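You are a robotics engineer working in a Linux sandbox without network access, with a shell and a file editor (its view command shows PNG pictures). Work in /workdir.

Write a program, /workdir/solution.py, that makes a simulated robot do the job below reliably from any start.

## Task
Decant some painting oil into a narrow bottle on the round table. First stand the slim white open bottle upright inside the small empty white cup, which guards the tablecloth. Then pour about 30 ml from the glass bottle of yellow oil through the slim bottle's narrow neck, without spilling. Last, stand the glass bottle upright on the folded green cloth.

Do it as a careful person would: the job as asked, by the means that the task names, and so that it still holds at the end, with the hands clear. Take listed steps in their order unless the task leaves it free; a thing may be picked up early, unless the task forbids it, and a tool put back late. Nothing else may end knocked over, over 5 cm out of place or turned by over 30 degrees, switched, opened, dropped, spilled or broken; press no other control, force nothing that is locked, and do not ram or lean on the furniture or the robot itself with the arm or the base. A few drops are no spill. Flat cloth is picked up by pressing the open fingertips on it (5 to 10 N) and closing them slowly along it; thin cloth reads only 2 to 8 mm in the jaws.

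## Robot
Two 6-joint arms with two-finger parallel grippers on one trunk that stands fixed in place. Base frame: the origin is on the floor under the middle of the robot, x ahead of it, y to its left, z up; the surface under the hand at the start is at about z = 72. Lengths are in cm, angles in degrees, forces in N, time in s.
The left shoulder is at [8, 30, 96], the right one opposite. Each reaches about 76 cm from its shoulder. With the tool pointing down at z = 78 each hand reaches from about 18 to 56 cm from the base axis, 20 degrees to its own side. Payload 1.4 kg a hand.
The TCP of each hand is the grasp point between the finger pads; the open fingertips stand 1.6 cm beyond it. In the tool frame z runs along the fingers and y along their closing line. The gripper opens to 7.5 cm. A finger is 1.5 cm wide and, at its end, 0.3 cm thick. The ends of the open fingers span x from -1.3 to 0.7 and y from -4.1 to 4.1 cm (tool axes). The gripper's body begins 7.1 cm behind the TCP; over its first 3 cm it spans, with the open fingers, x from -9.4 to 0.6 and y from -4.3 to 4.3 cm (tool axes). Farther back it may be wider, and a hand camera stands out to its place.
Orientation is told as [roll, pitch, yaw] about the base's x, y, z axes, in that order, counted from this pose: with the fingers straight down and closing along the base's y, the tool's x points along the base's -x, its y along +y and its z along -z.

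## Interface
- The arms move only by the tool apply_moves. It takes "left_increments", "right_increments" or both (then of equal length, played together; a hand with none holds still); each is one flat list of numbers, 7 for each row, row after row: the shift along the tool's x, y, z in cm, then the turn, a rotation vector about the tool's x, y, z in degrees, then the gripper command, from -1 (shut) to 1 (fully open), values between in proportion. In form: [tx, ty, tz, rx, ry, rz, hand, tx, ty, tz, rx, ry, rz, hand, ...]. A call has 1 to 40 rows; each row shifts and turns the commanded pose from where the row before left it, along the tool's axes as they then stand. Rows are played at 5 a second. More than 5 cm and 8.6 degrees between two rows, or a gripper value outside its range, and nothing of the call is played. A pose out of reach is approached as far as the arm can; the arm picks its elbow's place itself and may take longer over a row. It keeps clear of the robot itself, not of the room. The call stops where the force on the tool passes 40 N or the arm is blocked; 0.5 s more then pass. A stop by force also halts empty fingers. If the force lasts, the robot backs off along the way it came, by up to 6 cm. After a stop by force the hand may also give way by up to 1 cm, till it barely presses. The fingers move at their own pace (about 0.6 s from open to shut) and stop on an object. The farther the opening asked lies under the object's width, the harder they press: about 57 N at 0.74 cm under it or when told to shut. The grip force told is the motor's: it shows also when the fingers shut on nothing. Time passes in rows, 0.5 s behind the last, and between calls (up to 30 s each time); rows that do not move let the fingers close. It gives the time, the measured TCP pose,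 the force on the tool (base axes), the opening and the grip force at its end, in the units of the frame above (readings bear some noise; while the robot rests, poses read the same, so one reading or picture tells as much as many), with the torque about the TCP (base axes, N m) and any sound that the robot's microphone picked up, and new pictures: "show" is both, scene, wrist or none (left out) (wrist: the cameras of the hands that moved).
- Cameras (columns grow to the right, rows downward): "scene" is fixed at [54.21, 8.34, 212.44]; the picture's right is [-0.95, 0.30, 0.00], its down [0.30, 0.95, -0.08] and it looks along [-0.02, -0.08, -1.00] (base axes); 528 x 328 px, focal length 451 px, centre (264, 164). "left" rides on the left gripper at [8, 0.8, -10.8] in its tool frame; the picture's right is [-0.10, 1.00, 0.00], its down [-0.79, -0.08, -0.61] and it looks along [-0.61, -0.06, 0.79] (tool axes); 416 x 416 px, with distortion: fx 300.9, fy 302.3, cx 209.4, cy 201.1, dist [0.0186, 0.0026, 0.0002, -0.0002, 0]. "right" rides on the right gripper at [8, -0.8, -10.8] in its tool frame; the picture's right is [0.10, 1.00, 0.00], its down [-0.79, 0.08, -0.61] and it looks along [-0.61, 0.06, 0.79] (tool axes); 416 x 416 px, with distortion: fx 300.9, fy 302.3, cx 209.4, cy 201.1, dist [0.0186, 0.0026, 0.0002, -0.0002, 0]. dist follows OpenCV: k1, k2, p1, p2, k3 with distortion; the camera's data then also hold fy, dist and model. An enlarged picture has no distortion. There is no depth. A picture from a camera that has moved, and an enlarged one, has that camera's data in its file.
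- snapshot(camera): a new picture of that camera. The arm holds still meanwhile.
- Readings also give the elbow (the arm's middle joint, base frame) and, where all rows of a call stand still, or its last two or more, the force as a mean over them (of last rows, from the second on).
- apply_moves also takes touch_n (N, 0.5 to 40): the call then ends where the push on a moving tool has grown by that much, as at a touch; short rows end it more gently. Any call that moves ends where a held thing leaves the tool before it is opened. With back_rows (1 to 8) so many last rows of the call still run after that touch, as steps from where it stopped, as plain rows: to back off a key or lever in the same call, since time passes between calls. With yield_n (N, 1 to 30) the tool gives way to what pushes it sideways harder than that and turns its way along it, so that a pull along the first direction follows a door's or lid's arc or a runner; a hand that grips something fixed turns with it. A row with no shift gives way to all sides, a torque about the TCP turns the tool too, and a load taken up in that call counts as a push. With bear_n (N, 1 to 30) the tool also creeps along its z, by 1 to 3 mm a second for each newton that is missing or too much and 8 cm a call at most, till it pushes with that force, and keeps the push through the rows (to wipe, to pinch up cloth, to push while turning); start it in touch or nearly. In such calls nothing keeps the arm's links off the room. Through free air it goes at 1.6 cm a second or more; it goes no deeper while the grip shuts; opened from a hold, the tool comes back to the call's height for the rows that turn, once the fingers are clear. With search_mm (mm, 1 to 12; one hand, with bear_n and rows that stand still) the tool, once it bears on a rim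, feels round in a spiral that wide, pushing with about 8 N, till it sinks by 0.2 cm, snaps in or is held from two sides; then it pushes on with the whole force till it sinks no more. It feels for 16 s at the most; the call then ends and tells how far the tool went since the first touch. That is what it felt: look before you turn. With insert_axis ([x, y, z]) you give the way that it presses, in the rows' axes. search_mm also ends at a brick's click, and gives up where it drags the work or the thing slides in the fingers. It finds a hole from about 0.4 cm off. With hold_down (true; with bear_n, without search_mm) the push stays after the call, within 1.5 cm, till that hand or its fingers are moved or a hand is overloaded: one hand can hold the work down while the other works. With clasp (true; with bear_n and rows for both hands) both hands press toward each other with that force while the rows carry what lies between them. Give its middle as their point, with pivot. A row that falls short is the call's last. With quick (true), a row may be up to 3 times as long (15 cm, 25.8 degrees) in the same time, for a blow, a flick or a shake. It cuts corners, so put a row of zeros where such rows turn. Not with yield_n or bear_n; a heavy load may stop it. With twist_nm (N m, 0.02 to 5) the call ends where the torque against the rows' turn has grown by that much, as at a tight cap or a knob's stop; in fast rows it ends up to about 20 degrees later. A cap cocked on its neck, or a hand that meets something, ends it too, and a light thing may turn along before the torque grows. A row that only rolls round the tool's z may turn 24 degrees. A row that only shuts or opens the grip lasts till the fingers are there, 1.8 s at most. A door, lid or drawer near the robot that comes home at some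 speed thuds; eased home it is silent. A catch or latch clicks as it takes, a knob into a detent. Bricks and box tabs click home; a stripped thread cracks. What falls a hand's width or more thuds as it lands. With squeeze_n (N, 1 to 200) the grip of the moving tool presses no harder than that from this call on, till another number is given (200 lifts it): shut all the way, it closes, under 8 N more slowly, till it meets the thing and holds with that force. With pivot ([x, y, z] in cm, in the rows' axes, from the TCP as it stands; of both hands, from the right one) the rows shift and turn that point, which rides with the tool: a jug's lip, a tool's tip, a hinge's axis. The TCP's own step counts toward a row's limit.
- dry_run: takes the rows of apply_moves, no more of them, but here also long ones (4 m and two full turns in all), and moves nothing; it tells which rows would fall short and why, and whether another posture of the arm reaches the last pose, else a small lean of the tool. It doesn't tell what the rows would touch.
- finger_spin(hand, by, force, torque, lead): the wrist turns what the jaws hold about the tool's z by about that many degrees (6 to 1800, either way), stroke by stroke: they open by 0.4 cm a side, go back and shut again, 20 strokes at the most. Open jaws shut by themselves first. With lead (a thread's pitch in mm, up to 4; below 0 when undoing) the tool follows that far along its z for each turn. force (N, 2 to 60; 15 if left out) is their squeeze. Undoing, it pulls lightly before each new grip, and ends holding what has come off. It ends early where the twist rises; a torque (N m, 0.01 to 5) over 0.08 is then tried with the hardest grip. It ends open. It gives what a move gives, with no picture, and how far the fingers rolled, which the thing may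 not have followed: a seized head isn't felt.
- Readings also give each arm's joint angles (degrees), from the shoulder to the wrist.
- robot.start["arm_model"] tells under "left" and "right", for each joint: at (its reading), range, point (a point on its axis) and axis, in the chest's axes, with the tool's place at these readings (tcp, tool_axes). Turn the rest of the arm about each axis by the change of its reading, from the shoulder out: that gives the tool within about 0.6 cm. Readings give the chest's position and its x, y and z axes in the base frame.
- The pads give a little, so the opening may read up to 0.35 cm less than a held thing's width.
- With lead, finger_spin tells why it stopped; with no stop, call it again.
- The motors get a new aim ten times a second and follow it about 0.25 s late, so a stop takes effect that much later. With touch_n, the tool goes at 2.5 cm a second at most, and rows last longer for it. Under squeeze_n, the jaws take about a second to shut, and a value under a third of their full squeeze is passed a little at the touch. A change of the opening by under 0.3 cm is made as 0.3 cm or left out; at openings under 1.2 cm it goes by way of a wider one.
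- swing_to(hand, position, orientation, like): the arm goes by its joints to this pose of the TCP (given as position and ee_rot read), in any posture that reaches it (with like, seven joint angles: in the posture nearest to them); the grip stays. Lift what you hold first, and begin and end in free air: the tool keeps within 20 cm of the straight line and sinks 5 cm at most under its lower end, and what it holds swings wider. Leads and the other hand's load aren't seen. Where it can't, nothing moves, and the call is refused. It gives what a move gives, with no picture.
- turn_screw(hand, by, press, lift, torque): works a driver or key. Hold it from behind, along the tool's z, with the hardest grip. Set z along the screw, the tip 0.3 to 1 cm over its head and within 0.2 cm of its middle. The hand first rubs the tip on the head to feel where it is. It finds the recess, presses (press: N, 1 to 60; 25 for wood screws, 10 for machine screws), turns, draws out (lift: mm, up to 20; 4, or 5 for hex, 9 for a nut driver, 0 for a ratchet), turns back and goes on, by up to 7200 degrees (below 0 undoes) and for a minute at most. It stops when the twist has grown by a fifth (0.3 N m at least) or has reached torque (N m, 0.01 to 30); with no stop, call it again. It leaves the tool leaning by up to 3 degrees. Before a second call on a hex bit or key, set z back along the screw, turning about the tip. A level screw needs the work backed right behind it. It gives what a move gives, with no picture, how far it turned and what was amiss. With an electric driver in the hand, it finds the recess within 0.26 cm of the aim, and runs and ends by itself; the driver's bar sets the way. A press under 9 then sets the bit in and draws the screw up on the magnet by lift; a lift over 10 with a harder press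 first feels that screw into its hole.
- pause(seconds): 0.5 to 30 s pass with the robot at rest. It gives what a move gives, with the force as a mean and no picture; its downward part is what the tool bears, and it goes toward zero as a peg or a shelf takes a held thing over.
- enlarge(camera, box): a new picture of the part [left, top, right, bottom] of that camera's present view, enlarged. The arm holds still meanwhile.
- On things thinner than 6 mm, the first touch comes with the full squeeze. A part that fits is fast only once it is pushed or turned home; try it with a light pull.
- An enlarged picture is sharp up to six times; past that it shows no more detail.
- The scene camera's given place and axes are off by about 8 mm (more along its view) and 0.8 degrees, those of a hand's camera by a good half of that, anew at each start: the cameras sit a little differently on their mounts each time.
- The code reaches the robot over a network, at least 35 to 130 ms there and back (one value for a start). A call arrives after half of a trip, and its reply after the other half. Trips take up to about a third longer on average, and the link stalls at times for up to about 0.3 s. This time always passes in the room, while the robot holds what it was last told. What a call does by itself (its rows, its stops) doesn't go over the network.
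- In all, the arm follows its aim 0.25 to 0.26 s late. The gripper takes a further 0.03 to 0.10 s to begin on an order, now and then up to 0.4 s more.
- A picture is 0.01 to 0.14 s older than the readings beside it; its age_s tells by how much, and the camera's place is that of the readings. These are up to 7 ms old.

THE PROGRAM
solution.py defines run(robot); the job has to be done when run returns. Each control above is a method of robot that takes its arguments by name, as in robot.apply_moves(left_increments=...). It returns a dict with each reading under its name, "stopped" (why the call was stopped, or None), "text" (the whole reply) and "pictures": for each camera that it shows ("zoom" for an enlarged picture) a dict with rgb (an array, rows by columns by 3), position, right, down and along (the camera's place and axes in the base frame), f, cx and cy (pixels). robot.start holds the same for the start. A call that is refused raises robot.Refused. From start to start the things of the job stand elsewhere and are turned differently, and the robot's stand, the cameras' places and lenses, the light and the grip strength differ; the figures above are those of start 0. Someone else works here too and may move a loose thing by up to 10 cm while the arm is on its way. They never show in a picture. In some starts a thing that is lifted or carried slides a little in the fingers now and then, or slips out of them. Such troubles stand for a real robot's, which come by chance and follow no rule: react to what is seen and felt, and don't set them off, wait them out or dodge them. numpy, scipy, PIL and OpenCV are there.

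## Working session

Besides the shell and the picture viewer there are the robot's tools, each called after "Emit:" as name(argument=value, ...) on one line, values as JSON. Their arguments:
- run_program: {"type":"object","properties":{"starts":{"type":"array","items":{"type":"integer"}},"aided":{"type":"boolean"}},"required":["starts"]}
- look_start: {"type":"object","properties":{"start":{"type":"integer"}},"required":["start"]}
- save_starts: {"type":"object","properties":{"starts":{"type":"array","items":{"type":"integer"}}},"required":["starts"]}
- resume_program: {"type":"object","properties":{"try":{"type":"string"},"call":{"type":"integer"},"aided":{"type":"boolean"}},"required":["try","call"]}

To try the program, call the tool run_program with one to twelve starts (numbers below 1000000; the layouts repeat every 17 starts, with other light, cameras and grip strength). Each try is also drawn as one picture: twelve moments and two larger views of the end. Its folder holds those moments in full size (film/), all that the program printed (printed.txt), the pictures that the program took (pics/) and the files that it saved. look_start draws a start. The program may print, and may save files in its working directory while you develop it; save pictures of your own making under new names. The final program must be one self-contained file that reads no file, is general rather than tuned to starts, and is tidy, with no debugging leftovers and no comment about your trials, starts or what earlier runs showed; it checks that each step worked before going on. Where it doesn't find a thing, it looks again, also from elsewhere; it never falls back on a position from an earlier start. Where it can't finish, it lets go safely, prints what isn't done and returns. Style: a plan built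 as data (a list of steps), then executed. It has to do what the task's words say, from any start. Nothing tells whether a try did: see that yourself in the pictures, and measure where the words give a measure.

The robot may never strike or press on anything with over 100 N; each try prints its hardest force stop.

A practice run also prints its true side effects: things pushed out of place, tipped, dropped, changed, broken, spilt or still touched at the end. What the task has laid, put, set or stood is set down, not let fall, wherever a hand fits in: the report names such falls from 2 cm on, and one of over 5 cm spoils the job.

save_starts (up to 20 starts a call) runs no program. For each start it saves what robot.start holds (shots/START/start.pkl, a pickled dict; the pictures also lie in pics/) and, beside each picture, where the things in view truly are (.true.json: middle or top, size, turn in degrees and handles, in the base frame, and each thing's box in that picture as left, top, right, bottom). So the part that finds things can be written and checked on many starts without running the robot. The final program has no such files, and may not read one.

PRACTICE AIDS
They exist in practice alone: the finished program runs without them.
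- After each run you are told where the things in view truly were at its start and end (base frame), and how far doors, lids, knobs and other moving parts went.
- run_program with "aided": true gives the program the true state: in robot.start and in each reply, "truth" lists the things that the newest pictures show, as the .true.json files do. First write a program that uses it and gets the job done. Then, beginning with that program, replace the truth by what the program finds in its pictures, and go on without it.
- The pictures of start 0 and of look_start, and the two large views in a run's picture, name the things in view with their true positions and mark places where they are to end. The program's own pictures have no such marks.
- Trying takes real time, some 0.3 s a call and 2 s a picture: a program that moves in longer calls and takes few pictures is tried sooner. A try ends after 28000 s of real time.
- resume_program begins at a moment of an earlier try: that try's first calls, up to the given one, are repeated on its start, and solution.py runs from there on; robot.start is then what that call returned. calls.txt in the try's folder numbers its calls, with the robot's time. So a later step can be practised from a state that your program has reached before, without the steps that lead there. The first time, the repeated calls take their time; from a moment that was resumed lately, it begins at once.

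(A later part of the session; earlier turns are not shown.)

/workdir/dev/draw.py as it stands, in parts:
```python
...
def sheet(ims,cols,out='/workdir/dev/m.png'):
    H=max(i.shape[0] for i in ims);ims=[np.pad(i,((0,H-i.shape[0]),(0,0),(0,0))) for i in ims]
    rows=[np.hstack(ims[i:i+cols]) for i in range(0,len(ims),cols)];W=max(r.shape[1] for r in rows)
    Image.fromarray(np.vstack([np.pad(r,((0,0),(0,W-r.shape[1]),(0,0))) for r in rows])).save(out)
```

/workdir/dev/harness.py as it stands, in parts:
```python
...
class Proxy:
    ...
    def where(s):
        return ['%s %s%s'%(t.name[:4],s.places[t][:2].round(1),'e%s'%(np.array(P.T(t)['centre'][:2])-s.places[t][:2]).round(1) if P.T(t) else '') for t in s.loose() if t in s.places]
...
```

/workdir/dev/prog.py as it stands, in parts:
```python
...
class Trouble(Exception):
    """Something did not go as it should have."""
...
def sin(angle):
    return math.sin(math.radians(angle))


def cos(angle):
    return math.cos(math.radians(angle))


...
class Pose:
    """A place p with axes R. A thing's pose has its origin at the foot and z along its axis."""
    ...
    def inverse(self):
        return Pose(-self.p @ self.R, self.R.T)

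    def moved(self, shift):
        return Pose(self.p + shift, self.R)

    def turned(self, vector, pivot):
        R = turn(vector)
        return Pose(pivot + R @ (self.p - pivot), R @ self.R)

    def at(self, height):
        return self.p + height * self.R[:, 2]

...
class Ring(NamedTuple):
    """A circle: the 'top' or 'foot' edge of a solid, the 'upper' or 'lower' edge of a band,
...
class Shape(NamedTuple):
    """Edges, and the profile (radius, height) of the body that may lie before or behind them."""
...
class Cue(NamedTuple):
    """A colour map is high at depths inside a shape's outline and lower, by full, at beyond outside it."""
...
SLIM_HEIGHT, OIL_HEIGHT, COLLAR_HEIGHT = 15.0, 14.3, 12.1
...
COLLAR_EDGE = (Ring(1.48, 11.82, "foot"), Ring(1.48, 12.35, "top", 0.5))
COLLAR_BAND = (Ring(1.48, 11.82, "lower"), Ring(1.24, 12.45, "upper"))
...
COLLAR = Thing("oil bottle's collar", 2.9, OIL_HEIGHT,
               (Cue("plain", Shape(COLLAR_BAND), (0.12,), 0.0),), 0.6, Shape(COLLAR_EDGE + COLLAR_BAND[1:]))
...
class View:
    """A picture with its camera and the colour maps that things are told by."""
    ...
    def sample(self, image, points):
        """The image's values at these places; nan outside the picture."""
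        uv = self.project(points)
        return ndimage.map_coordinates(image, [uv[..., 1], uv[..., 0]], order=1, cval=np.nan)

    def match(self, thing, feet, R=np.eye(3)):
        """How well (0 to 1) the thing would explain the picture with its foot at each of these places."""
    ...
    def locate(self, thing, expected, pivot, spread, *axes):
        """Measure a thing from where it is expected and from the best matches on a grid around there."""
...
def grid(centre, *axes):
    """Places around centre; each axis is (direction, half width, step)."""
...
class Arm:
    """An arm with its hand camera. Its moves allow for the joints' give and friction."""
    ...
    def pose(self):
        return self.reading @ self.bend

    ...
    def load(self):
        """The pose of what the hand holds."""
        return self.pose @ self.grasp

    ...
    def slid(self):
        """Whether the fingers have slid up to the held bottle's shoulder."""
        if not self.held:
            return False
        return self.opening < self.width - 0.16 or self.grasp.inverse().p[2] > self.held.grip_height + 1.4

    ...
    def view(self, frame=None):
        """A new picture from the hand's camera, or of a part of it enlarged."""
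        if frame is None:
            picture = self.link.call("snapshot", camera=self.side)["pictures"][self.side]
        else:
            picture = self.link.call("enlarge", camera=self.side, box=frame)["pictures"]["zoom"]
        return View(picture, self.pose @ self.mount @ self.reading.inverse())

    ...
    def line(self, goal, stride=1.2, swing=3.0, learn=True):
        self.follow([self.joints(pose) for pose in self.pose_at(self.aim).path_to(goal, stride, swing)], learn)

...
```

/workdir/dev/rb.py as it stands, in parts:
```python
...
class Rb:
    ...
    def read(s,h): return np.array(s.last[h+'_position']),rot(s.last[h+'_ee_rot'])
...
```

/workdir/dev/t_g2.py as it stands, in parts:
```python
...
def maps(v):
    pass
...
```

View /workdir/dev/m.png

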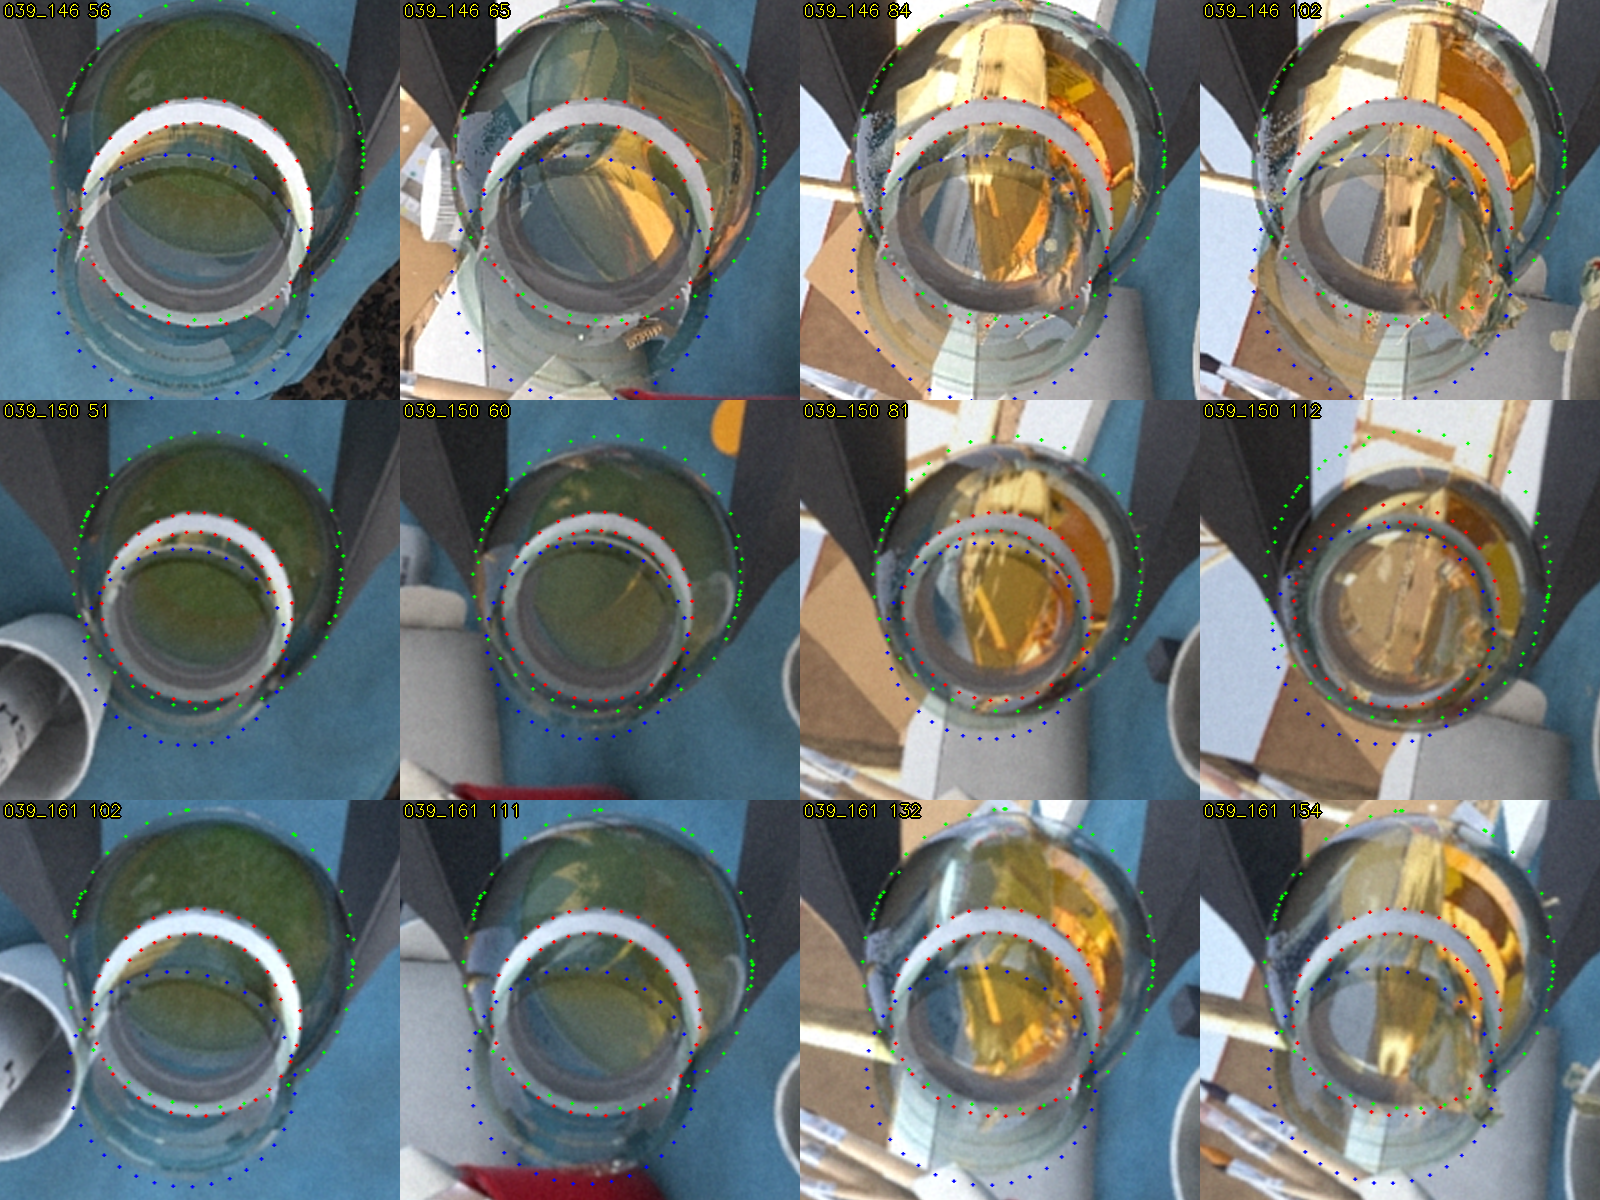

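```bash
cd /workdir/dev; cat > t_col4.py <<'E'
import glob,pickle
from draw import *
np.set_printoptions(suppress=True,precision=2,linewidth=200)
ang=np.radians(np.arange(0,360,5));acc={}
RS={'shoulder':(10.05,np.linspace(2.0,3.0,101)),'lip':(14.3,np.linspace(0.9,1.4,101)),'collar':(12.35,np.linspace(0.8,1.8,101))}
for f in sorted(glob.glob('/tmp/col/03[6-9]*.pkl')):
    R=pickle.load(open(f,'rb'))
    for r in R[1:9]:
        v=View(r['pic'],Pose(*r['corr']));S=Pose(*r['seen'])
        for k,(h,rs) in RS.items():
            P=np.stack([rs[:,None]*np.cos(ang),rs[:,None]*np.sin(ang),h+0*rs[:,None]*ang],-1)
            val=v.sample(v.maps['light'],S@P);acc.setdefault(k,[]).append(np.gradient(val,axis=0))
ims=[]
for i,(k,(h,rs)) in enumerate(RS.items()):
    a=np.array(acc[k])
    for j,m in enumerate((np.nanmean(np.abs(a),0),np.nanmean(a,0))):
        m=(m-m.min())/(m.max()-m.min());im=cv2.cvtColor(cv2.resize((255*m[::-1]).astype(np.uint8),(576,303),interpolation=cv2.INTER_NEAREST),cv2.COLOR_GRAY2RGB)
        for t in range(0,101,10): cv2.putText(im,'%.2f'%rs[t],(0,305-3*t+3),0,0.4,(255,0,0),1);cv2.line(im,(35,301-3*t),(60,301-3*t),(255,0,0))
        cv2.putText(im,k,(250,20),0,0.6,(255,255,0),1);ims.append(im)
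sheet(ims,2)
E
python t_col4.py
```

```text
(no output)
```

View /workdir/dev/m.png

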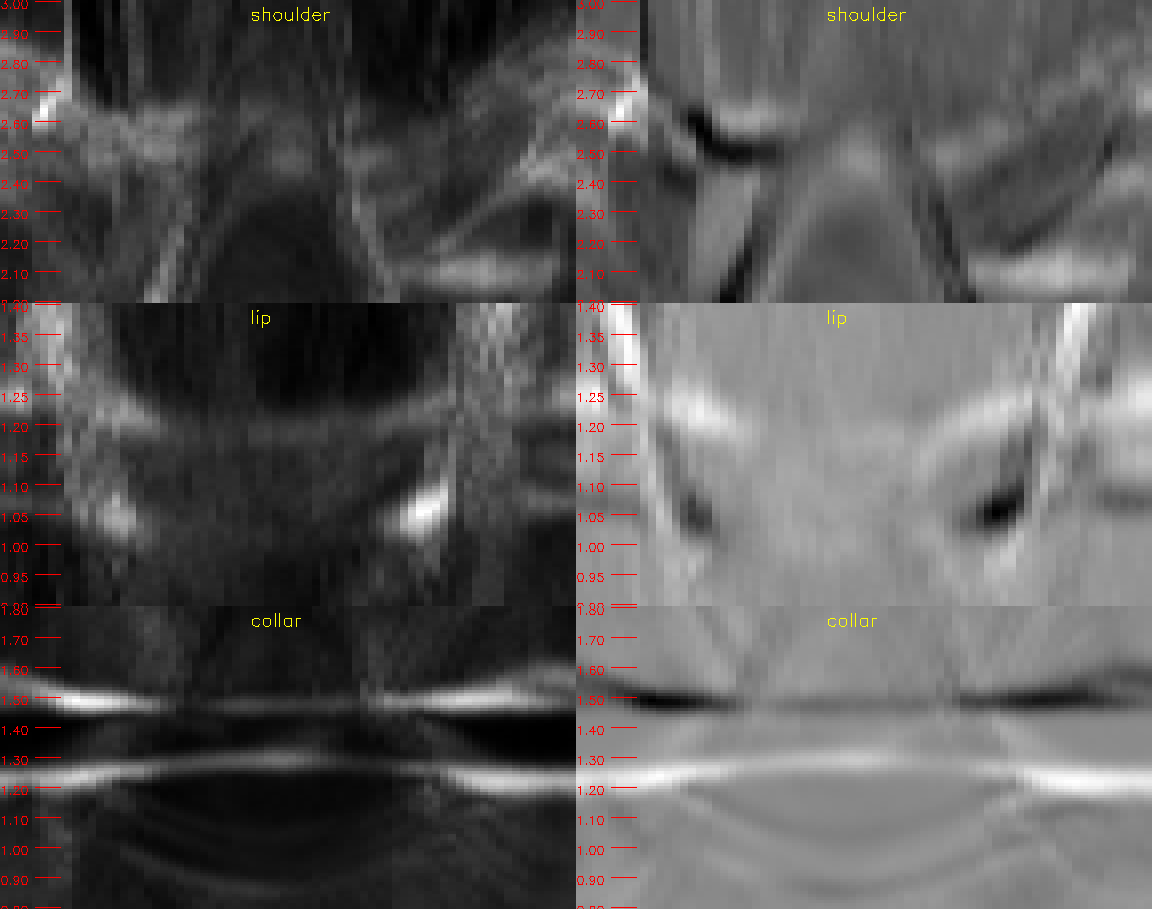

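```bash
cd /workdir/dev; cat > t_col5.py <<'E'
import glob,pickle
from draw import *
np.set_printoptions(suppress=True,precision=2,linewidth=200)
for f in sorted(glob.glob('/tmp/col/*.pkl')):
    R=pickle.load(open(f,'rb'));prev=None;out=[]
    for r in R:
        T=Pose(*r['tool']);S=T.inverse()@Pose(*r['seen']);L=T.inverse()@Pose(*r['load'])
        t=r['truth'].get('linse')
        c=T.inverse()@np.array(t['centre']) if t else np.zeros(3)
        cur=(S.at(12.1),c,Pose(*r['load']).tilt-(t['tilt'] if t else 0))
        ref=prev[0] if prev else L.at(12.1)
        d=(cur[0]-ref)@L.R
        if abs(d[0])>0.17 or abs(d[2])>0.55:
            out.append('   n%d tilt %.0f collar %s centre %s dtilt %.1f q %.2f'%(r['n'],Pose(*r['load']).tilt,d,(c-prev[1])@L.R if prev else '',cur[2]-prev[2] if prev else 0,r['q']))
        prev=cur
    if out: print(f[9:-4]);print('\n'.join(out))
E
python t_col5.py
```

```text
028_104
   n128 tilt 0 collar [ 0.14 -0.1  -0.58] centre [-0.03 -1.14 -1.68] dtilt -4.9 q 0.99
034_137
   n127 tilt 1 collar [ 0.07  0.03 -0.56] centre [0.67 3.01 0.83] dtilt 0.9 q 0.99
035_135
   n132 tilt 79 collar [ 0.27  0.   -0.08] centre [ 0.02 -0.01 -0.09] dtilt 0.8 q 0.78
036_131
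   n83 tilt 67 collar [-0.19  0.01  0.18] centre [-0.18 -0.04  0.25] dtilt -0.3 q 0.89
   n101 tilt 80 collar [ 0.32 -0.05  0.06] centre [0.02 0.02 0.07] dtilt 0.6 q 0.90
   n162 tilt 0 collar [ 0.47 -0.09 -1.45] centre [-0.06  0.08 -1.36] dtilt -9.9 q 0.97
036_132
   n67 tilt 67 collar [-0.2  -0.01  0.17] centre [0.01 0.04 0.08] dtilt -0.8 q 0.93
038_141
   n66 tilt 70 collar [ 0.18  0.02 -0.21] centre [ 0.14  0.01 -0.17] dtilt -0.4 q 0.94
038_144
   n81 tilt 72 collar [-0.19 -0.02  0.11] centre [-0.15  0.    0.15] dtilt 0.3 q 0.93
038_146
   n63 tilt 63 collar [ 0.31  0.1  -0.12] centre [0.71 0.62 1.28] dtilt 2.7 q 0.98
   n121 tilt 81 collar [ 0.33 -0.02  0.06] centre [ 0.11  0.08 -0.08] dtilt 0.6 q 0.76
039_146
   n129 tilt 81 collar [0.22 0.   0.44] centre [ 0.14 -0.08 -0.18] dtilt 0.4 q 0.77
039_150
   n60 tilt 51 collar [ 0.32  0.03 -0.17] centre [ 0.23 -0.18 -0.09] dtilt 1.9 q 0.98
   n94 tilt 83 collar [ 0.46 -0.07  0.  ] centre [ 0.14 -0.   -0.03] dtilt 0.6 q 0.80
   n140 tilt 0 collar [ 0.18 -0.04 -0.92] centre [-0.1   0.19 -1.16] dtilt -9.7 q 0.97
039_161
   n111 tilt 51 collar [ 0.18  0.02 -0.03] centre [-0.26 -0.89 -0.16] dtilt -0.3 q 0.88
039_162
   n61 tilt 69 collar [ 0.21  0.07 -0.25] centre [ 0.07  0.05 -0.13] dtilt 0.4 q 0.86
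039_164
   n104 tilt 84 collar [-0.2   0.01  0.12] centre [-0.15 -0.01  0.1 ] dtilt -0.4 q 0.84
   n128 tilt 80 collar [-0.23 -0.    0.13] centre [-0.07 -0.    0.21] dtilt -0.5 q 0.84
```

```bash
cd /workdir/dev; cat > t_track.py <<'E'
"""Replay the collar tracking on recorded pictures with variants."""
import glob,pickle,sys
from draw import *
import prog
np.set_printoptions(suppress=True,precision=2,linewidth=220)
class FakeArm:
    hold_at=Arm.hold_at
    @property
    def load(s): return s.pose@s.grasp
def make(stage1,thing=COLLAR,dead=0.12):
    def track(arm,view):
        load=arm.load;x,y,z=load.R.T
        for spread,axes in (stage1(x,y,z),((1,1,1,5),((x,2,0.15),(y,1,0.15),(z,3,0.3)))):
            with suppress(Trouble):
                seen,_,quality=view.locate(thing,load,arm.pose.p,spread,*axes)
                slide=np.linalg.norm(seen.at(COLLAR_HEIGHT)-load.at(COLLAR_HEIGHT))
                if slide<0.3 or quality>0.7:
                    if slide>dead: arm.hold_at(seen)
                    return
        raise Trouble('x')
    return track
exec(open('/tmp/variants.py').read())
res={k:[] for k in V}
for f in sorted(sum((glob.glob(f'/tmp/col/{a}.pkl') for a in sys.argv[1].split(',')),[])):
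    R=pickle.load(open(f,'rb'))
    if len(R)<10: continue
    arms={k:FakeArm() for k in V};rows={k:[] for k in V};fails={k:0 for k in V}
    for i,r in enumerate(R):
        v=View(r['pic'],Pose(*r['corr']));T=Pose(*r['tool']);t=r['truth'].get('linse')
        for k,fn in V.items():
            a=arms[k];a.pose=T
            if i==0 or (Pose(*r['load']).tilt<10 and i<4): a.grasp=T.inverse()@Pose(*r['load'])
            try: fn(a,v)
            except Trouble: fails[k]+=1
            if t and a.load.tilt>45:
                rows[k].append([r['n'],*(a.load.inverse()@np.array(t['centre'])),a.load.tilt-t['tilt'],*(T.inverse()@a.load.at(14.3))])
    for k in V:
        x=np.array(rows[k])
        if not len(x): continue
        sd=[*x[:,1:5].std(0),np.abs(np.diff(x[:,5:8],axis=0)).max(),x[-4:,4].mean()-x[3:8,4].mean()];res[k].append(sd)
        if len(sys.argv)>2: print(f[9:-4],k,np.array(sd),'fails',fails[k])
        elif fails[k]: print(f[9:-4],k,'fails',fails[k])
        if len(sys.argv)>2 and sys.argv[2]=='v': print(x[:,:5].T)
for k in V:
    x=np.array(res[k]);print(k,'rms',np.sqrt((x**2).mean(0)),'max',np.abs(x).max(0))
E
cat > /tmp/variants.py <<'E'
import dataclasses
LIPPED=dataclasses.replace(COLLAR,shape=Shape(COLLAR.shape.edges+(Ring(2.52,10.05,"flat",0.3),)))
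V={'old':prog.track_collar,
 'rot':make(lambda x,y,z:((0.1,0.1,0.1,3),((x,0.6,0.15),(y,0.3,0.15)))),
 'rot05':make(lambda x,y,z:((0.05,0.05,0.05,3),((x,0.6,0.15),(y,0.3,0.15))),dead=0.08),
 'sh':make(lambda x,y,z:((0.1,0.1,0.1,3),((x,0.6,0.15),(y,0.3,0.15))),LIPPED),
}
E
time python t_track.py 035_135,036_131,038_146,039_146,039_150,038_141,039_162,039_164,036_132 s
```

```text
035_135 old [0.12 0.06 0.1  0.5  0.19 0.91] fails 0
035_135 rot [0.07 0.05 0.11 0.36 0.25 0.58] fails 0
035_135 rot05 [0.06 0.04 0.1  0.38 0.26 0.59] fails 0
035_135 sh [0.08 0.05 0.12 0.39 0.25 0.66] fails 0
036_131 old [0.18 0.07 0.14 0.31 0.43 0.07] fails 0
036_131 rot [ 0.1   0.06  0.13  0.29  0.28 -0.13] fails 1
036_131 rot05 [ 0.1   0.07  0.14  0.29  0.29 -0.15] fails 1
036_131 sh [ 0.1   0.06  0.13  0.29  0.28 -0.13] fails 1
036_132 old [0.09 0.12 0.11 0.29 0.25 0.13] fails 0
036_132 rot [0.09 0.1  0.12 0.28 0.22 0.14] fails 0
036_132 rot05 [0.09 0.1  0.11 0.28 0.22 0.14] fails 0
036_132 sh [0.09 0.1  0.11 0.29 0.23 0.13] fails 0
038_141 old [0.06 0.05 0.06 0.23 0.25 0.06] fails 0
038_141 rot [0.06 0.05 0.07 0.26 0.17 0.05] fails 0
038_141 rot05 [0.06 0.05 0.08 0.27 0.16 0.07] fails 0
038_141 sh [ 0.06  0.05  0.08  0.26  0.19 -0.01] fails 0
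038_146 old [0.13 0.16 0.15 0.31 0.43 0.44] fails 0
038_146 rot [0.12 0.16 0.09 0.28 0.16 0.3 ] fails 0
038_146 rot05 [0.12 0.16 0.09 0.27 0.18 0.22] fails 0
038_146 sh [0.12 0.16 0.09 0.28 0.15 0.32] fails 0
039_146 old [0.16 0.15 0.16 0.48 0.34 1.07] fails 0
039_146 rot [0.11 0.16 0.11 0.26 0.32 0.38] fails 0
039_146 rot05 [0.1  0.15 0.11 0.32 0.28 0.56] fails 0
039_146 sh [0.11 0.16 0.11 0.27 0.34 0.4 ] fails 0
039_150 old [0.08 0.06 0.1  0.33 0.36 0.51] fails 1
039_150 rot [0.13 0.06 0.13 0.44 0.25 0.93] fails 2
039_150 rot05 [0.08 0.05 0.13 0.34 0.27 0.41] fails 2
039_150 sh [0.08 0.06 0.11 0.35 0.28 0.51] fails 5
039_162 old [ 0.06  0.05  0.06  0.25  0.33 -0.26] fails 0
039_162 rot [ 0.07  0.06  0.08  0.24  0.26 -0.21] fails 0
039_162 rot05 [ 0.07  0.05  0.08  0.23  0.23 -0.19] fails 0
039_162 sh [ 0.07  0.06  0.07  0.25  0.27 -0.1 ] fails 0
039_164 old [ 0.08  0.06  0.12  0.29  0.25 -0.15] fails 0
039_164 rot [ 0.07  0.06  0.1   0.29  0.24 -0.21] fails 0
039_164 rot05 [ 0.07  0.05  0.1   0.29  0.25 -0.24] fails 0
039_164 sh [ 0.07  0.06  0.1   0.29  0.24 -0.26] fails 0
old rms [0.11 0.09 0.12 0.35 0.32 0.53] max [0.18 0.16 0.16 0.5  0.43 1.07]
rot rms [0.09 0.09 0.11 0.31 0.25 0.42] max [0.13 0.16 0.13 0.44 0.32 0.93]
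rot05 rms [0.09 0.09 0.11 0.3  0.24 0.34] max [0.12 0.16 0.14 0.38 0.29 0.59]
sh rms [0.09 0.09 0.1  0.3  0.25 0.35] max [0.12 0.16 0.13 0.39 0.34 0.66]
real	1m40.458s
user	1m36.944s
sys	0m2.130s
```

```bash
cd /workdir/dev; cat > /tmp/a.py <<'E'
import glob,pickle
from draw import *
np.set_printoptions(suppress=True,precision=1,linewidth=220)
for f in sorted(glob.glob('/tmp/col/*.pkl')):
    R=pickle.load(open(f,'rb'));e=[]
    for r in (R[0],R[-2]):
        e.append(Pose(*r['seen']).inverse()@(Pose(*r['corr'])@np.array(r['pic']['position'])))
    print(f[9:-4],e[0],'%.1f'%e[1][0],'q %.2f'%min(r['q'] for r in R),end=' | ')
E
PYTHONPATH=. python /tmp/a.py
cat > /tmp/variants.py <<'E'
import dataclasses
rep=dataclasses.replace
IN=Ring(1.255,12.45,"hole")
S1=Shape(COLLAR_EDGE+(IN,))
S2=Shape(COLLAR_EDGE+COLLAR_BAND[1:]+(IN._replace(weight=0.5),))
S3=Shape((Ring(1.48, 11.82, "foot"), Ring(1.48, 12.35, "top"),IN))
C1=(Cue("plain", Shape((Ring(1.48, 11.82, "foot"),IN)), (0.12,), 0.0),)
C2=(Cue("light", S3, (0.1,), 0.1, 0.1),)
st=lambda x,y,z:((0.05,0.05,0.05,3),((x,0.6,0.15),(y,0.3,0.15)))
V={'rot05':make(st,dead=0.08),
 's1':make(st,rep(COLLAR,shape=S1),dead=0.08),
 's2':make(st,rep(COLLAR,shape=S2),dead=0.08),
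 's1c1':make(st,rep(COLLAR,shape=S1,cues=C1,enough=0.4),dead=0.08),
 's3c2':make(st,rep(COLLAR,shape=S3,cues=C2,enough=0.4),dead=0.08),
}
E
time python t_track.py 035_135,036_131,038_146,039_146,039_150,039_164 s
```

```text
035_135 rot05 [0.06 0.04 0.1  0.38 0.26 0.59] fails 0
035_135 s1 [0.06 0.04 0.1  0.38 0.23 0.59] fails 0
035_135 s2 [0.06 0.04 0.1  0.39 0.26 0.6 ] fails 0
035_135 s1c1 [0.06 0.04 0.1  0.38 0.23 0.59] fails 0
035_135 s3c2 [0.07 0.05 0.1  0.4  0.24 0.68] fails 0
036_131 rot05 [ 0.1   0.07  0.14  0.29  0.29 -0.15] fails 1
036_131 s1 [ 0.1   0.06  0.12  0.29  0.29 -0.15] fails 0
036_131 s2 [ 0.1   0.07  0.14  0.29  0.29 -0.15] fails 1
036_131 s1c1 [ 0.1   0.06  0.12  0.29  0.29 -0.15] fails 1
036_131 s3c2 [ 0.09  0.07  0.11  0.29  0.3  -0.15] fails 0
038_146 rot05 [0.12 0.16 0.09 0.27 0.18 0.22] fails 0
038_146 s1 [0.12 0.16 0.08 0.28 0.15 0.24] fails 0
038_146 s2 [0.12 0.17 0.08 0.27 0.19 0.23] fails 0
038_146 s1c1 [0.12 0.16 0.08 0.28 0.15 0.24] fails 0
038_146 s3c2 [0.12 0.16 0.08 0.27 0.15 0.26] fails 0
039_146 rot05 [0.1  0.15 0.11 0.32 0.28 0.56] fails 0
039_146 s1 [0.1  0.15 0.1  0.33 0.22 0.59] fails 0
039_146 s2 [0.1  0.14 0.11 0.32 0.28 0.56] fails 0
039_146 s1c1 [0.1  0.15 0.1  0.33 0.22 0.59] fails 0
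039_146 s3c2 [0.1  0.15 0.09 0.33 0.23 0.58] fails 0
039_150 rot05 [0.08 0.05 0.13 0.34 0.27 0.41] fails 2
039_150 s1 [0.09 0.05 0.12 0.29 0.38 0.29] fails 2
039_150 s2 [0.11 0.06 0.12 0.38 0.25 0.6 ] fails 6
039_150 s1c1 [0.15 0.08 0.14 0.45 0.63 0.8 ] fails 0
039_150 s3c2 [0.08 0.05 0.12 0.31 0.38 0.51] fails 0
039_164 rot05 [ 0.07  0.05  0.1   0.29  0.25 -0.24] fails 0
039_164 s1 [ 0.07  0.05  0.11  0.28  0.26 -0.21] fails 0
039_164 s2 [ 0.07  0.05  0.11  0.29  0.24 -0.23] fails 0
039_164 s1c1 [ 0.07  0.05  0.11  0.28  0.26 -0.21] fails 0
039_164 s3c2 [ 0.07  0.05  0.11  0.28  0.28 -0.21] fails 0
rot05 rms [0.09 0.1  0.11 0.32 0.26 0.4 ] max [0.12 0.16 0.14 0.38 0.29 0.59]
s1 rms [0.09 0.1  0.11 0.31 0.27 0.39] max [0.12 0.16 0.12 0.38 0.38 0.59]
s2 rms [0.1  0.1  0.11 0.33 0.25 0.44] max [0.12 0.17 0.14 0.39 0.29 0.6 ]
s1c1 rms [0.1  0.1  0.11 0.34 0.34 0.49] max [0.15 0.16 0.14 0.45 0.63 0.8 ]
s3c2 rms [0.09 0.1  0.1  0.32 0.27 0.45] max [0.12 0.16 0.12 0.4  0.38 0.68]Traceback (most recent call last):
  File "/tmp/a.py", line 2, in <module>
    from draw import *
  File "/workdir/dev/draw.py", line 1, in <module>
    from prog import *
  File "/workdir/dev/prog.py", line 12, in <module>
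    import cv2
ModuleNotFoundError: No module named 'cv2'

real	1m27.965s
user	1m25.276s
sys	0m1.829s
```

```bash
cd /workdir/dev; PYTHONPATH=.:$PYTHONPATH python /tmp/a.py; echo
cat > /tmp/variants.py <<'E'
import dataclasses
rep=dataclasses.replace
IN=Ring(1.255,12.45,"hole")
S3=Shape((Ring(1.48, 11.82, "foot"), Ring(1.48, 12.35, "top"),IN))
C2=(Cue("light", S3, (0.1,), 0.1, 0.1),)
st=lambda x,y,z:((0.05,0.05,0.05,3),((x,0.6,0.15),(y,0.3,0.15)))
V={'old':prog.track_collar,
 's3c2':make(st,rep(COLLAR,shape=S3,cues=C2,enough=0.4),dead=0.08),
}
E
time python t_track.py '*'
```

```text
028_103 [ 3.2 -0.7 20.8] 3.2 q 0.86 | 028_104 [ 2.8 -1.1 20.8] 2.6 q 0.89 | 028_107 [ 2.9 -1.  18.9] 2.9 q 0.80 | 028_108 [ 2.3 -1.  19.7] 2.3 q 0.88 | 028_114 [ 2.6 -0.6 20.1] 2.5 q 0.85 | 028_115 [ 3.1  0.2 20.6] 3.0 q 0.81 | 028_116 [ 2.7 -0.5 19.3] 2.6 q 0.83 | 028_117 [ 3.2 -0.8 19.5] 3.2 q 0.83 | 032_103 [ 3.2 -0.3 20.5] 3.2 q 0.80 | 032_120 [ 2.5 -1.1 20.8] 2.5 q 0.93 | 032_121 [ 2.6 -0.8 21.1] 2.6 q 0.89 | 034_1 [ 2.6 -0.4 19.5] 2.6 q 0.81 | 034_112 [ 2.5 -1.1 19. ] 2.5 q 0.85 | 034_120 [ 2.6 -1.1 20.8] 2.6 q 0.88 | 034_137 [ 2.5 -0.7 19.9] 2.5 q 0.85 | 035_112 [ 2.5 -1.  19. ] 2.5 q 0.83 | 035_128 [ 3.  -0.7 21.1] 3.0 q 0.71 | 035_135 [ 2.6 -0.  20.5] 2.4 q 0.74 | 036_125 [ 2.4 -0.9 20.7] 2.4 q 0.91 | 036_131 [ 2.8 -0.7 19.9] 2.4 q 0.82 | 036_132 [ 3.2 -0.5 20. ] 3.2 q 0.81 | 036_135 [ 2.6 -0.  20.3] 2.6 q 0.95 | 037_121 [ 2.6 -0.7 21.3] 2.6 q 0.91 | 037_130 [ 2.5 -0.9 20.5] 2.5 q 0.88 | 038_140 [ 2.7 -0.7 20.5] 2.7 q 0.77 | 038_141 [ 2.6 -0.4 18.9] 2.6 q 0.80 | 038_143 [ 3.  -0.6 20.2] 3.0 q 0.83 | 038_144 [ 2.6 -1.5 19.7] 2.6 q 0.85 | 038_145 [ 2.6 -0.8 19.5] 2.6 q 0.78 | 038_146 [ 2.6 -0.4 19.7] 2.0 q 0.76 | 038_147 [ 2.2 -0.5 19.8] 2.2 q 0.87 | 038_151 [ 2.3 -0.8 20.1] 2.2 q 0.80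 | 038_152 [ 2.7 -0.4 20.6] 2.7 q 0.75 | 038_153 [ 2.9 -0.2 20.4] 2.8 q 0.82 | 038_156 [ 2.4 -0.8 20.7] 2.4 q 0.87 | 039_125 [ 2.5 -0.9 20.3] 2.5 q 0.84 | 039_135 [ 2.5 -0.1 20.3] 2.5 q 0.63 | 039_137 [ 2.5 -0.4 19.6] 2.5 q 0.80 | 039_146 [ 2.5 -0.4 19.7] 2.1 q 0.74 | 039_150 [ 2.3 -0.5 21.4] 1.6 q 0.67 | 039_153 [ 3.  -0.2 20. ] 3.0 q 0.82 | 039_160 [ 2.9 -0.9 20.6] 2.9 q 0.83 | 039_161 [ 3.1 -0.5 20.4] 3.0 q 0.79 | 039_162 [ 2.5 -0.6 19.9] 2.5 q 0.80 | 039_163 [ 2.8 -0.4 20.5] 2.8 q 0.82 | 039_164 [ 2.9 -0.5 20.3] 2.9 q 0.81 | 039_165 [ 3.1 -1.1 19.1] 3.1 q 0.85 | 
039_150 old fails 1
old rms [0.1  0.14 0.12 0.31 0.22 0.34] max [0.19 0.36 0.21 0.5  0.43 1.07]
s3c2 rms [0.09 0.14 0.11 0.31 0.18 0.3 ] max [0.19 0.35 0.19 0.47 0.38 0.99]
real	3m49.022s
user	3m41.361s
sys	0m1.868s
```

```bash
cd /workdir/dev; cat > t_col6.py <<'E'
import glob,pickle,sys,time
src=open('t_track.py').read().split('res={')[0];exec(src)
rng=np.random.default_rng(0);res={k:[] for k in V};bias=[]
for f in sorted(glob.glob('/tmp/col/03[6-9]*.pkl')):
    R=pickle.load(open(f,'rb'))
    for r in (R[0],R[1],R[len(R)*2//3]):
        v=View(r['pic'],Pose(*r['corr']));T=Pose(*r['tool']);S=Pose(*r['seen'])
        a=FakeArm();a.pose=T;a.hold_at(S);S=a.load
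        f2=v.fit(S3,S,T.p,(.3,.3,.3,.5),0.2);bias.append((f2.seen.at(12.1)-S.at(12.1))@S.R)
        E=S.turned(S.R[:,1]*rng.uniform(-8,8),T.p).moved(S.R@[rng.uniform(-.5,.5),0,rng.uniform(-.3,2)])
        for k,fn in V.items():
            a.hold_at(E);t0=time.time()
            try:
                fn(a,v);e=(a.load.at(12.1)-S.at(12.1))@S.R
                res[k].append([*e,time.time()-t0])
                if np.linalg.norm(e)>0.4: print(f[9:-4],r['n'],k,'wrong',e,'from',(E.at(12.1)-S.at(12.1))@S.R)
            except Trouble: print(f[9:-4],r['n'],k,'fail',(E.at(12.1)-S.at(12.1))@S.R)
print('bias',np.mean(bias,0),np.std(bias,0))
for k in V: print(k,len(res[k]),np.mean(res[k],0),np.std(res[k],0))
E
time python t_col6.py
```

```text
036_125 123 s3c2 wrong [0.15 0.01 0.97] from [0.36 0.   0.95]
036_131 74 old wrong [0.19 0.01 1.26] from [ 0.03 -0.    1.36]
036_131 74 s3c2 wrong [0.26 0.05 1.36] from [ 0.03 -0.    1.36]
036_131 128 old wrong [ 0.05 -0.03  0.72] from [-0.1   0.    0.94]
036_131 128 s3c2 wrong [0.21 0.06 0.92] from [-0.1   0.    0.94]
036_132 101 old wrong [ 0.33 -0.18  1.45] from [0.06 0.   1.99]
036_135 63 s3c2 wrong [ 0.03 -0.    0.4 ] from [0.31 0.   0.4 ]
037_121 79 old wrong [0.16 0.01 1.15] from [0.37 0.   1.85]
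037_121 105 s3c2 wrong [ 0.02 -0.    0.44] from [-0.11 -0.    0.44]
037_121 169 old wrong [ 0.11 -0.01  0.97] from [-0.04 -0.    0.6 ]
037_121 169 s3c2 wrong [ 0.05 -0.04  0.6 ] from [-0.04 -0.    0.6 ]
037_130 99 old wrong [ 0.12 -0.01  0.96] from [0.27 0.   1.1 ]
037_130 99 s3c2 wrong [ 0.11 -0.08  1.1 ] from [0.27 0.   1.1 ]
038_141 47 old wrong [ 0.08 -0.02  0.52] from [-0.08  0.    1.24]
038_141 47 s3c2 wrong [-0.16  0.05  1.25] from [-0.08  0.    1.24]
038_141 56 s3c2 wrong [ 0.18 -0.1   0.51] from [-0.01  0.    0.52]
038_143 50 s3c2 wrong [ 0.15 -0.05  0.84] from [0.36 0.   0.85]
038_143 60 old wrong [ 0.23 -0.17  1.22] from [0.01 0.   1.99]
038_143 97 old wrong [ 0.27 -0.01  1.51] from [0.64 0.   1.41]
038_144 53 s3c2 wrong [ 0.26 -0.08  1.5 ] from [ 0.03 -0.    1.51]
038_144 99 old wrong [ 0.19 -0.09  1.16] from [ 0.21 -0.    1.34]
038_144 99 s3c2 wrong [ 0.18 -0.18  1.34] from [ 0.21 -0.    1.34]
038_145 59 old wrong [0.31 0.03 1.66] from [ 0.99 -0.    1.88]
038_145 59 s3c2 wrong [ 1.16 -0.14  1.87] from [ 0.99 -0.    1.88]
038_145 102 s3c2 wrong [0.2  0.   1.71] from [-0.02  0.    1.72]
038_146 63 s3c2 wrong [0.15 0.04 0.37] from [ 0.83 -0.    0.27]
038_146 103 old wrong [0.16 0.08 1.34] from [-0.   -0.    1.84]
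038_146 103 s3c2 wrong [0.18 0.01 1.82] from [-0.   -0.    1.84]
038_147 58 s3c2 wrong [-0.41  0.   -0.3 ] from [-0.41 -0.   -0.3 ]
038_147 107 old wrong [0.18 0.06 1.48] from [0.36 0.   1.82]
038_147 107 s3c2 wrong [ 0.16 -0.05  1.83] from [0.36 0.   1.82]
038_153 46 s3c2 wrong [0.24 0.08 1.14] from [0.2  0.   1.14]
038_156 90 old wrong [ 0.18 -0.02  1.62] from [0.34 0.   1.59]
038_156 90 s3c2 wrong [ 0.16 -0.02  1.6 ] from [0.34 0.   1.59]
038_156 133 s3c2 wrong [-0.96  0.1  -0.2 ] from [-0.79  0.   -0.17]
039_125 50 old wrong [ 0.14 -0.01  1.03] from [-0.02  0.    1.31]
039_125 50 s3c2 wrong [0.26 0.05 1.31] from [-0.02  0.    1.31]
039_125 59 old wrong [ 0.15 -0.03  1.34] from [0.23 0.   1.66]
039_125 59 s3c2 wrong [ 0.14 -0.1   1.67] from [0.23 0.   1.66]
039_135 52 old wrong [ 0.12 -0.01  1.  ] from [ 0.46 -0.    1.48]
039_135 98 old fail [ 0.51 -0.    0.45]
039_137 60 old wrong [ 0.07 -0.01  0.79] from [0.88 0.   1.2 ]
039_137 60 s3c2 wrong [0.99 0.02 1.19] from [0.88 0.   1.2 ]
039_137 103 old wrong [1.11 0.   1.37] from [1.11 0.   1.37]
039_137 103 s3c2 wrong [1.17 0.03 1.34] from [1.11 0.   1.37]
039_150 51 old wrong [ 0.06 -0.01  0.74] from [-0.2   0.    0.91]
039_150 51 s3c2 wrong [ 0.06 -0.    0.91] from [-0.2   0.    0.91]
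039_150 60 old wrong [ 0.07 -0.02  1.35] from [-0.38  0.    1.96]
039_150 109 old wrong [0.02 0.05 0.73] from [-0.39 -0.    1.46]
039_150 109 s3c2 wrong [-0.15 -0.03 -0.45] from [-0.39 -0.    1.46]
039_153 50 old wrong [0.05 0.02 0.53] from [0.81 0.   0.4 ]
039_153 103 old wrong [0.32 0.1  1.76] from [ 0.22 -0.    1.92]
039_153 103 s3c2 wrong [0.44 0.08 1.9 ] from [ 0.22 -0.    1.92]
039_160 111 s3c2 wrong [0.08 0.01 0.6 ] from [-0.1 -0.   0.6]
039_161 102 old wrong [ 0.25 -0.01  1.61] from [0.47 0.   1.77]
039_161 102 s3c2 wrong [ 0.27 -0.03  1.78] from [0.47 0.   1.77]
039_162 98 old wrong [ 0.11 -0.03  0.89] from [-0.05  0.    1.52]
039_163 63 old wrong [0.26 0.01 1.63] from [0.4  0.   1.95]
039_163 63 s3c2 wrong [ 0.24 -0.01  1.96] from [0.4  0.   1.95]
039_164 52 s3c2 wrong [ 0.15 -0.04  1.09] from [0.29 0.   1.09]
039_164 104 old wrong [0.08 0.01 0.63] from [ 0.33 -0.    0.44]
039_164 104 s3c2 wrong [ 0.34 -0.    0.44] from [ 0.33 -0.    0.44]
039_165 48 old wrong [ 0.23 -0.05  1.01] from [ 1.   -0.    0.77]
039_165 100 old wrong [ 0.12 -0.02  1.  ] from [ 0.59 -0.    1.53]
bias [-0.01 -0.   -0.03] [0.   0.01 0.01]
old 86 [ 0.07 -0.01  0.41  0.2 ] [0.14 0.03 0.58 0.19]
s3c2 87 [ 0.07 -0.01  0.39  0.44] [0.25 0.04 0.66 0.44]
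real	1m4.581s
user	0m59.089s
sys	0m5.445s
```

```bash
cd /workdir/dev; cat > t_col7.py <<'E'
import glob,pickle,sys,time,dataclasses
from draw import *
np.set_printoptions(suppress=True,precision=2,linewidth=220)
rep=dataclasses.replace
IN=Ring(1.255,12.45,"hole");FOOT=Ring(1.48, 11.82, "foot");TOP=Ring(1.48, 12.35, "top")
S3=Shape((FOOT,TOP,IN));OUT=Shape((FOOT,TOP));INN=Shape((IN,))
exec(open('/tmp/cues.py').read())
res={k:[] for k in C};tm={k:0 for k in C};names=[]
for f in sorted(glob.glob('/tmp/col/03[5-9]*.pkl')):
    R=pickle.load(open(f,'rb'))
    for r in R[::3] if '039_150' not in f else R:
        v=View(r['pic'],Pose(*r['corr']));S=Pose(*r['seen']);x,y,z=S.R.T;names.append(f[9:-4]+':%d'%r['n'])
        sh=grid(np.array([0.03,0.02,-0.04])@S.R.T,(x,1.5,0.1),(y,0.2,0.1),(z,2.5,0.2));d=sh@S.R
        near=(np.abs(d[:,0])<0.25)&(np.abs(d[:,2])<0.5)
        for k,c in C.items():
            t0=time.time();sc=v.match(rep(COLLAR,cues=c),S.p+sh,S.R);tm[k]+=time.time()-t0
            res[k].append([sc[near].max(),sc[~near].max(),*d[sc.argmax()]])
for k in C:
    a=np.array(res[k]);ratio=a[:,1]/a[:,0];ok=ratio<1
    print(k,'t %.2f'%(tm[k]/len(a)),'true',np.percentile(a[:,0],[0,5,50]),'ratio',np.percentile(ratio,[50,95,100]),'wrong',(~ok).sum(),'of',len(a),'d',a[ok,2:].mean(0),a[ok,2:].std(0))
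    print('   ',[(names[i],a[i].round(2).tolist()) for i in np.where(~ok)[0][:6]])
E
cat > /tmp/cues.py <<'E'
C={'old':COLLAR.cues,
 'c2':(Cue("light", S3, (0.1,), 0.1, 0.1),),
 'prod':(Cue("light", OUT, (0.08,), 0.08, 0.1),Cue("light", INN, (0.08,), 0.08, 0.1)),
 'plain3':(Cue("plain", S3, (0.1,), 0.0),),
 'c2plain':(Cue("light", S3, (0.08,), 0.08, 0.1),Cue("plain", S3, (0.12,))),
}
E
time python t_col7.py
```

```text
old t 0.09 true [0.17 0.45 0.79] ratio [0.89 1.05 2.21] wrong 18 of 277 d [0.01 0.02 0.13] [0.04 0.01 0.26]
    [('035_135:147', [0.67, 0.68, -0.07, 0.02, -0.84]), ('036_131:122', [0.74, 0.8, -0.07, 0.02, -0.84]), ('038_146:94', [0.61, 0.64, -0.17, 0.02, -1.64]), ('038_146:124', [0.38, 0.49, 0.13, 0.02, 0.96]), ('039_137:51', [0.74, 0.81, 0.03, -0.08, 0.56]), ('039_146:105', [0.71, 0.78, 0.13, -0.08, 0.96])]
c2 t 0.25 true [0.49 0.65 0.77] ratio [0.69 0.86 1.45] wrong 2 of 277 d [-0.02  0.01 -0.01] [0.06 0.03 0.15]
    [('039_146:126', [0.57, 0.65, 0.23, 0.12, 0.56]), ('039_150:118', [0.49, 0.72, -0.07, -0.08, -0.84])]
prod t 0.16 true [0.23 0.41 0.59] ratio [0.41 0.66 1.85] wrong 3 of 277 d [-0.02  0.01 -0.01] [0.05 0.03 0.12]
    [('036_131:122', [0.34, 0.36, -0.07, 0.02, -0.64]), ('039_146:126', [0.3, 0.42, 0.23, 0.12, 0.56]), ('039_150:118', [0.23, 0.42, -0.07, -0.08, -0.84])]
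plain3 t 0.25 true [0.12 0.23 0.34] ratio [0.82 1.09 1.96] wrong 37 of 277 d [-0.01  0.02 -0.07] [0.05 0.02 0.13]
    [('035_128:88', [0.29, 0.3, -0.27, 0.02, -1.44]), ('035_135:147', [0.23, 0.24, -0.07, -0.08, -0.64]), ('035_135:156', [0.23, 0.26, -0.07, -0.08, -0.64]), ('036_131:104', [0.26, 0.28, -0.27, -0.08, -1.04]), ('036_131:113', [0.3, 0.3, -0.07, 0.02, -0.64]), ('036_131:122', [0.24, 0.31, -0.07, 0.02, -0.84])]
c2plain t 0.27 true [0.06 0.2  0.37] ratio [0.57 0.77 2.24] wrong 4 of 277 d [-0.02  0.02 -0.01] [0.05 0.02 0.15]
    [('036_131:122', [0.25, 0.27, -0.07, 0.02, -0.64]), ('038_146:124', [0.15, 0.2, -0.17, -0.18, -1.64]), ('039_146:126', [0.2, 0.24, 0.23, 0.12, 0.56]), ('039_150:118', [0.06, 0.14, -0.07, -0.08, -0.84])]
real	4m55.278s
user	4m25.944s
sys	0m27.621s
```

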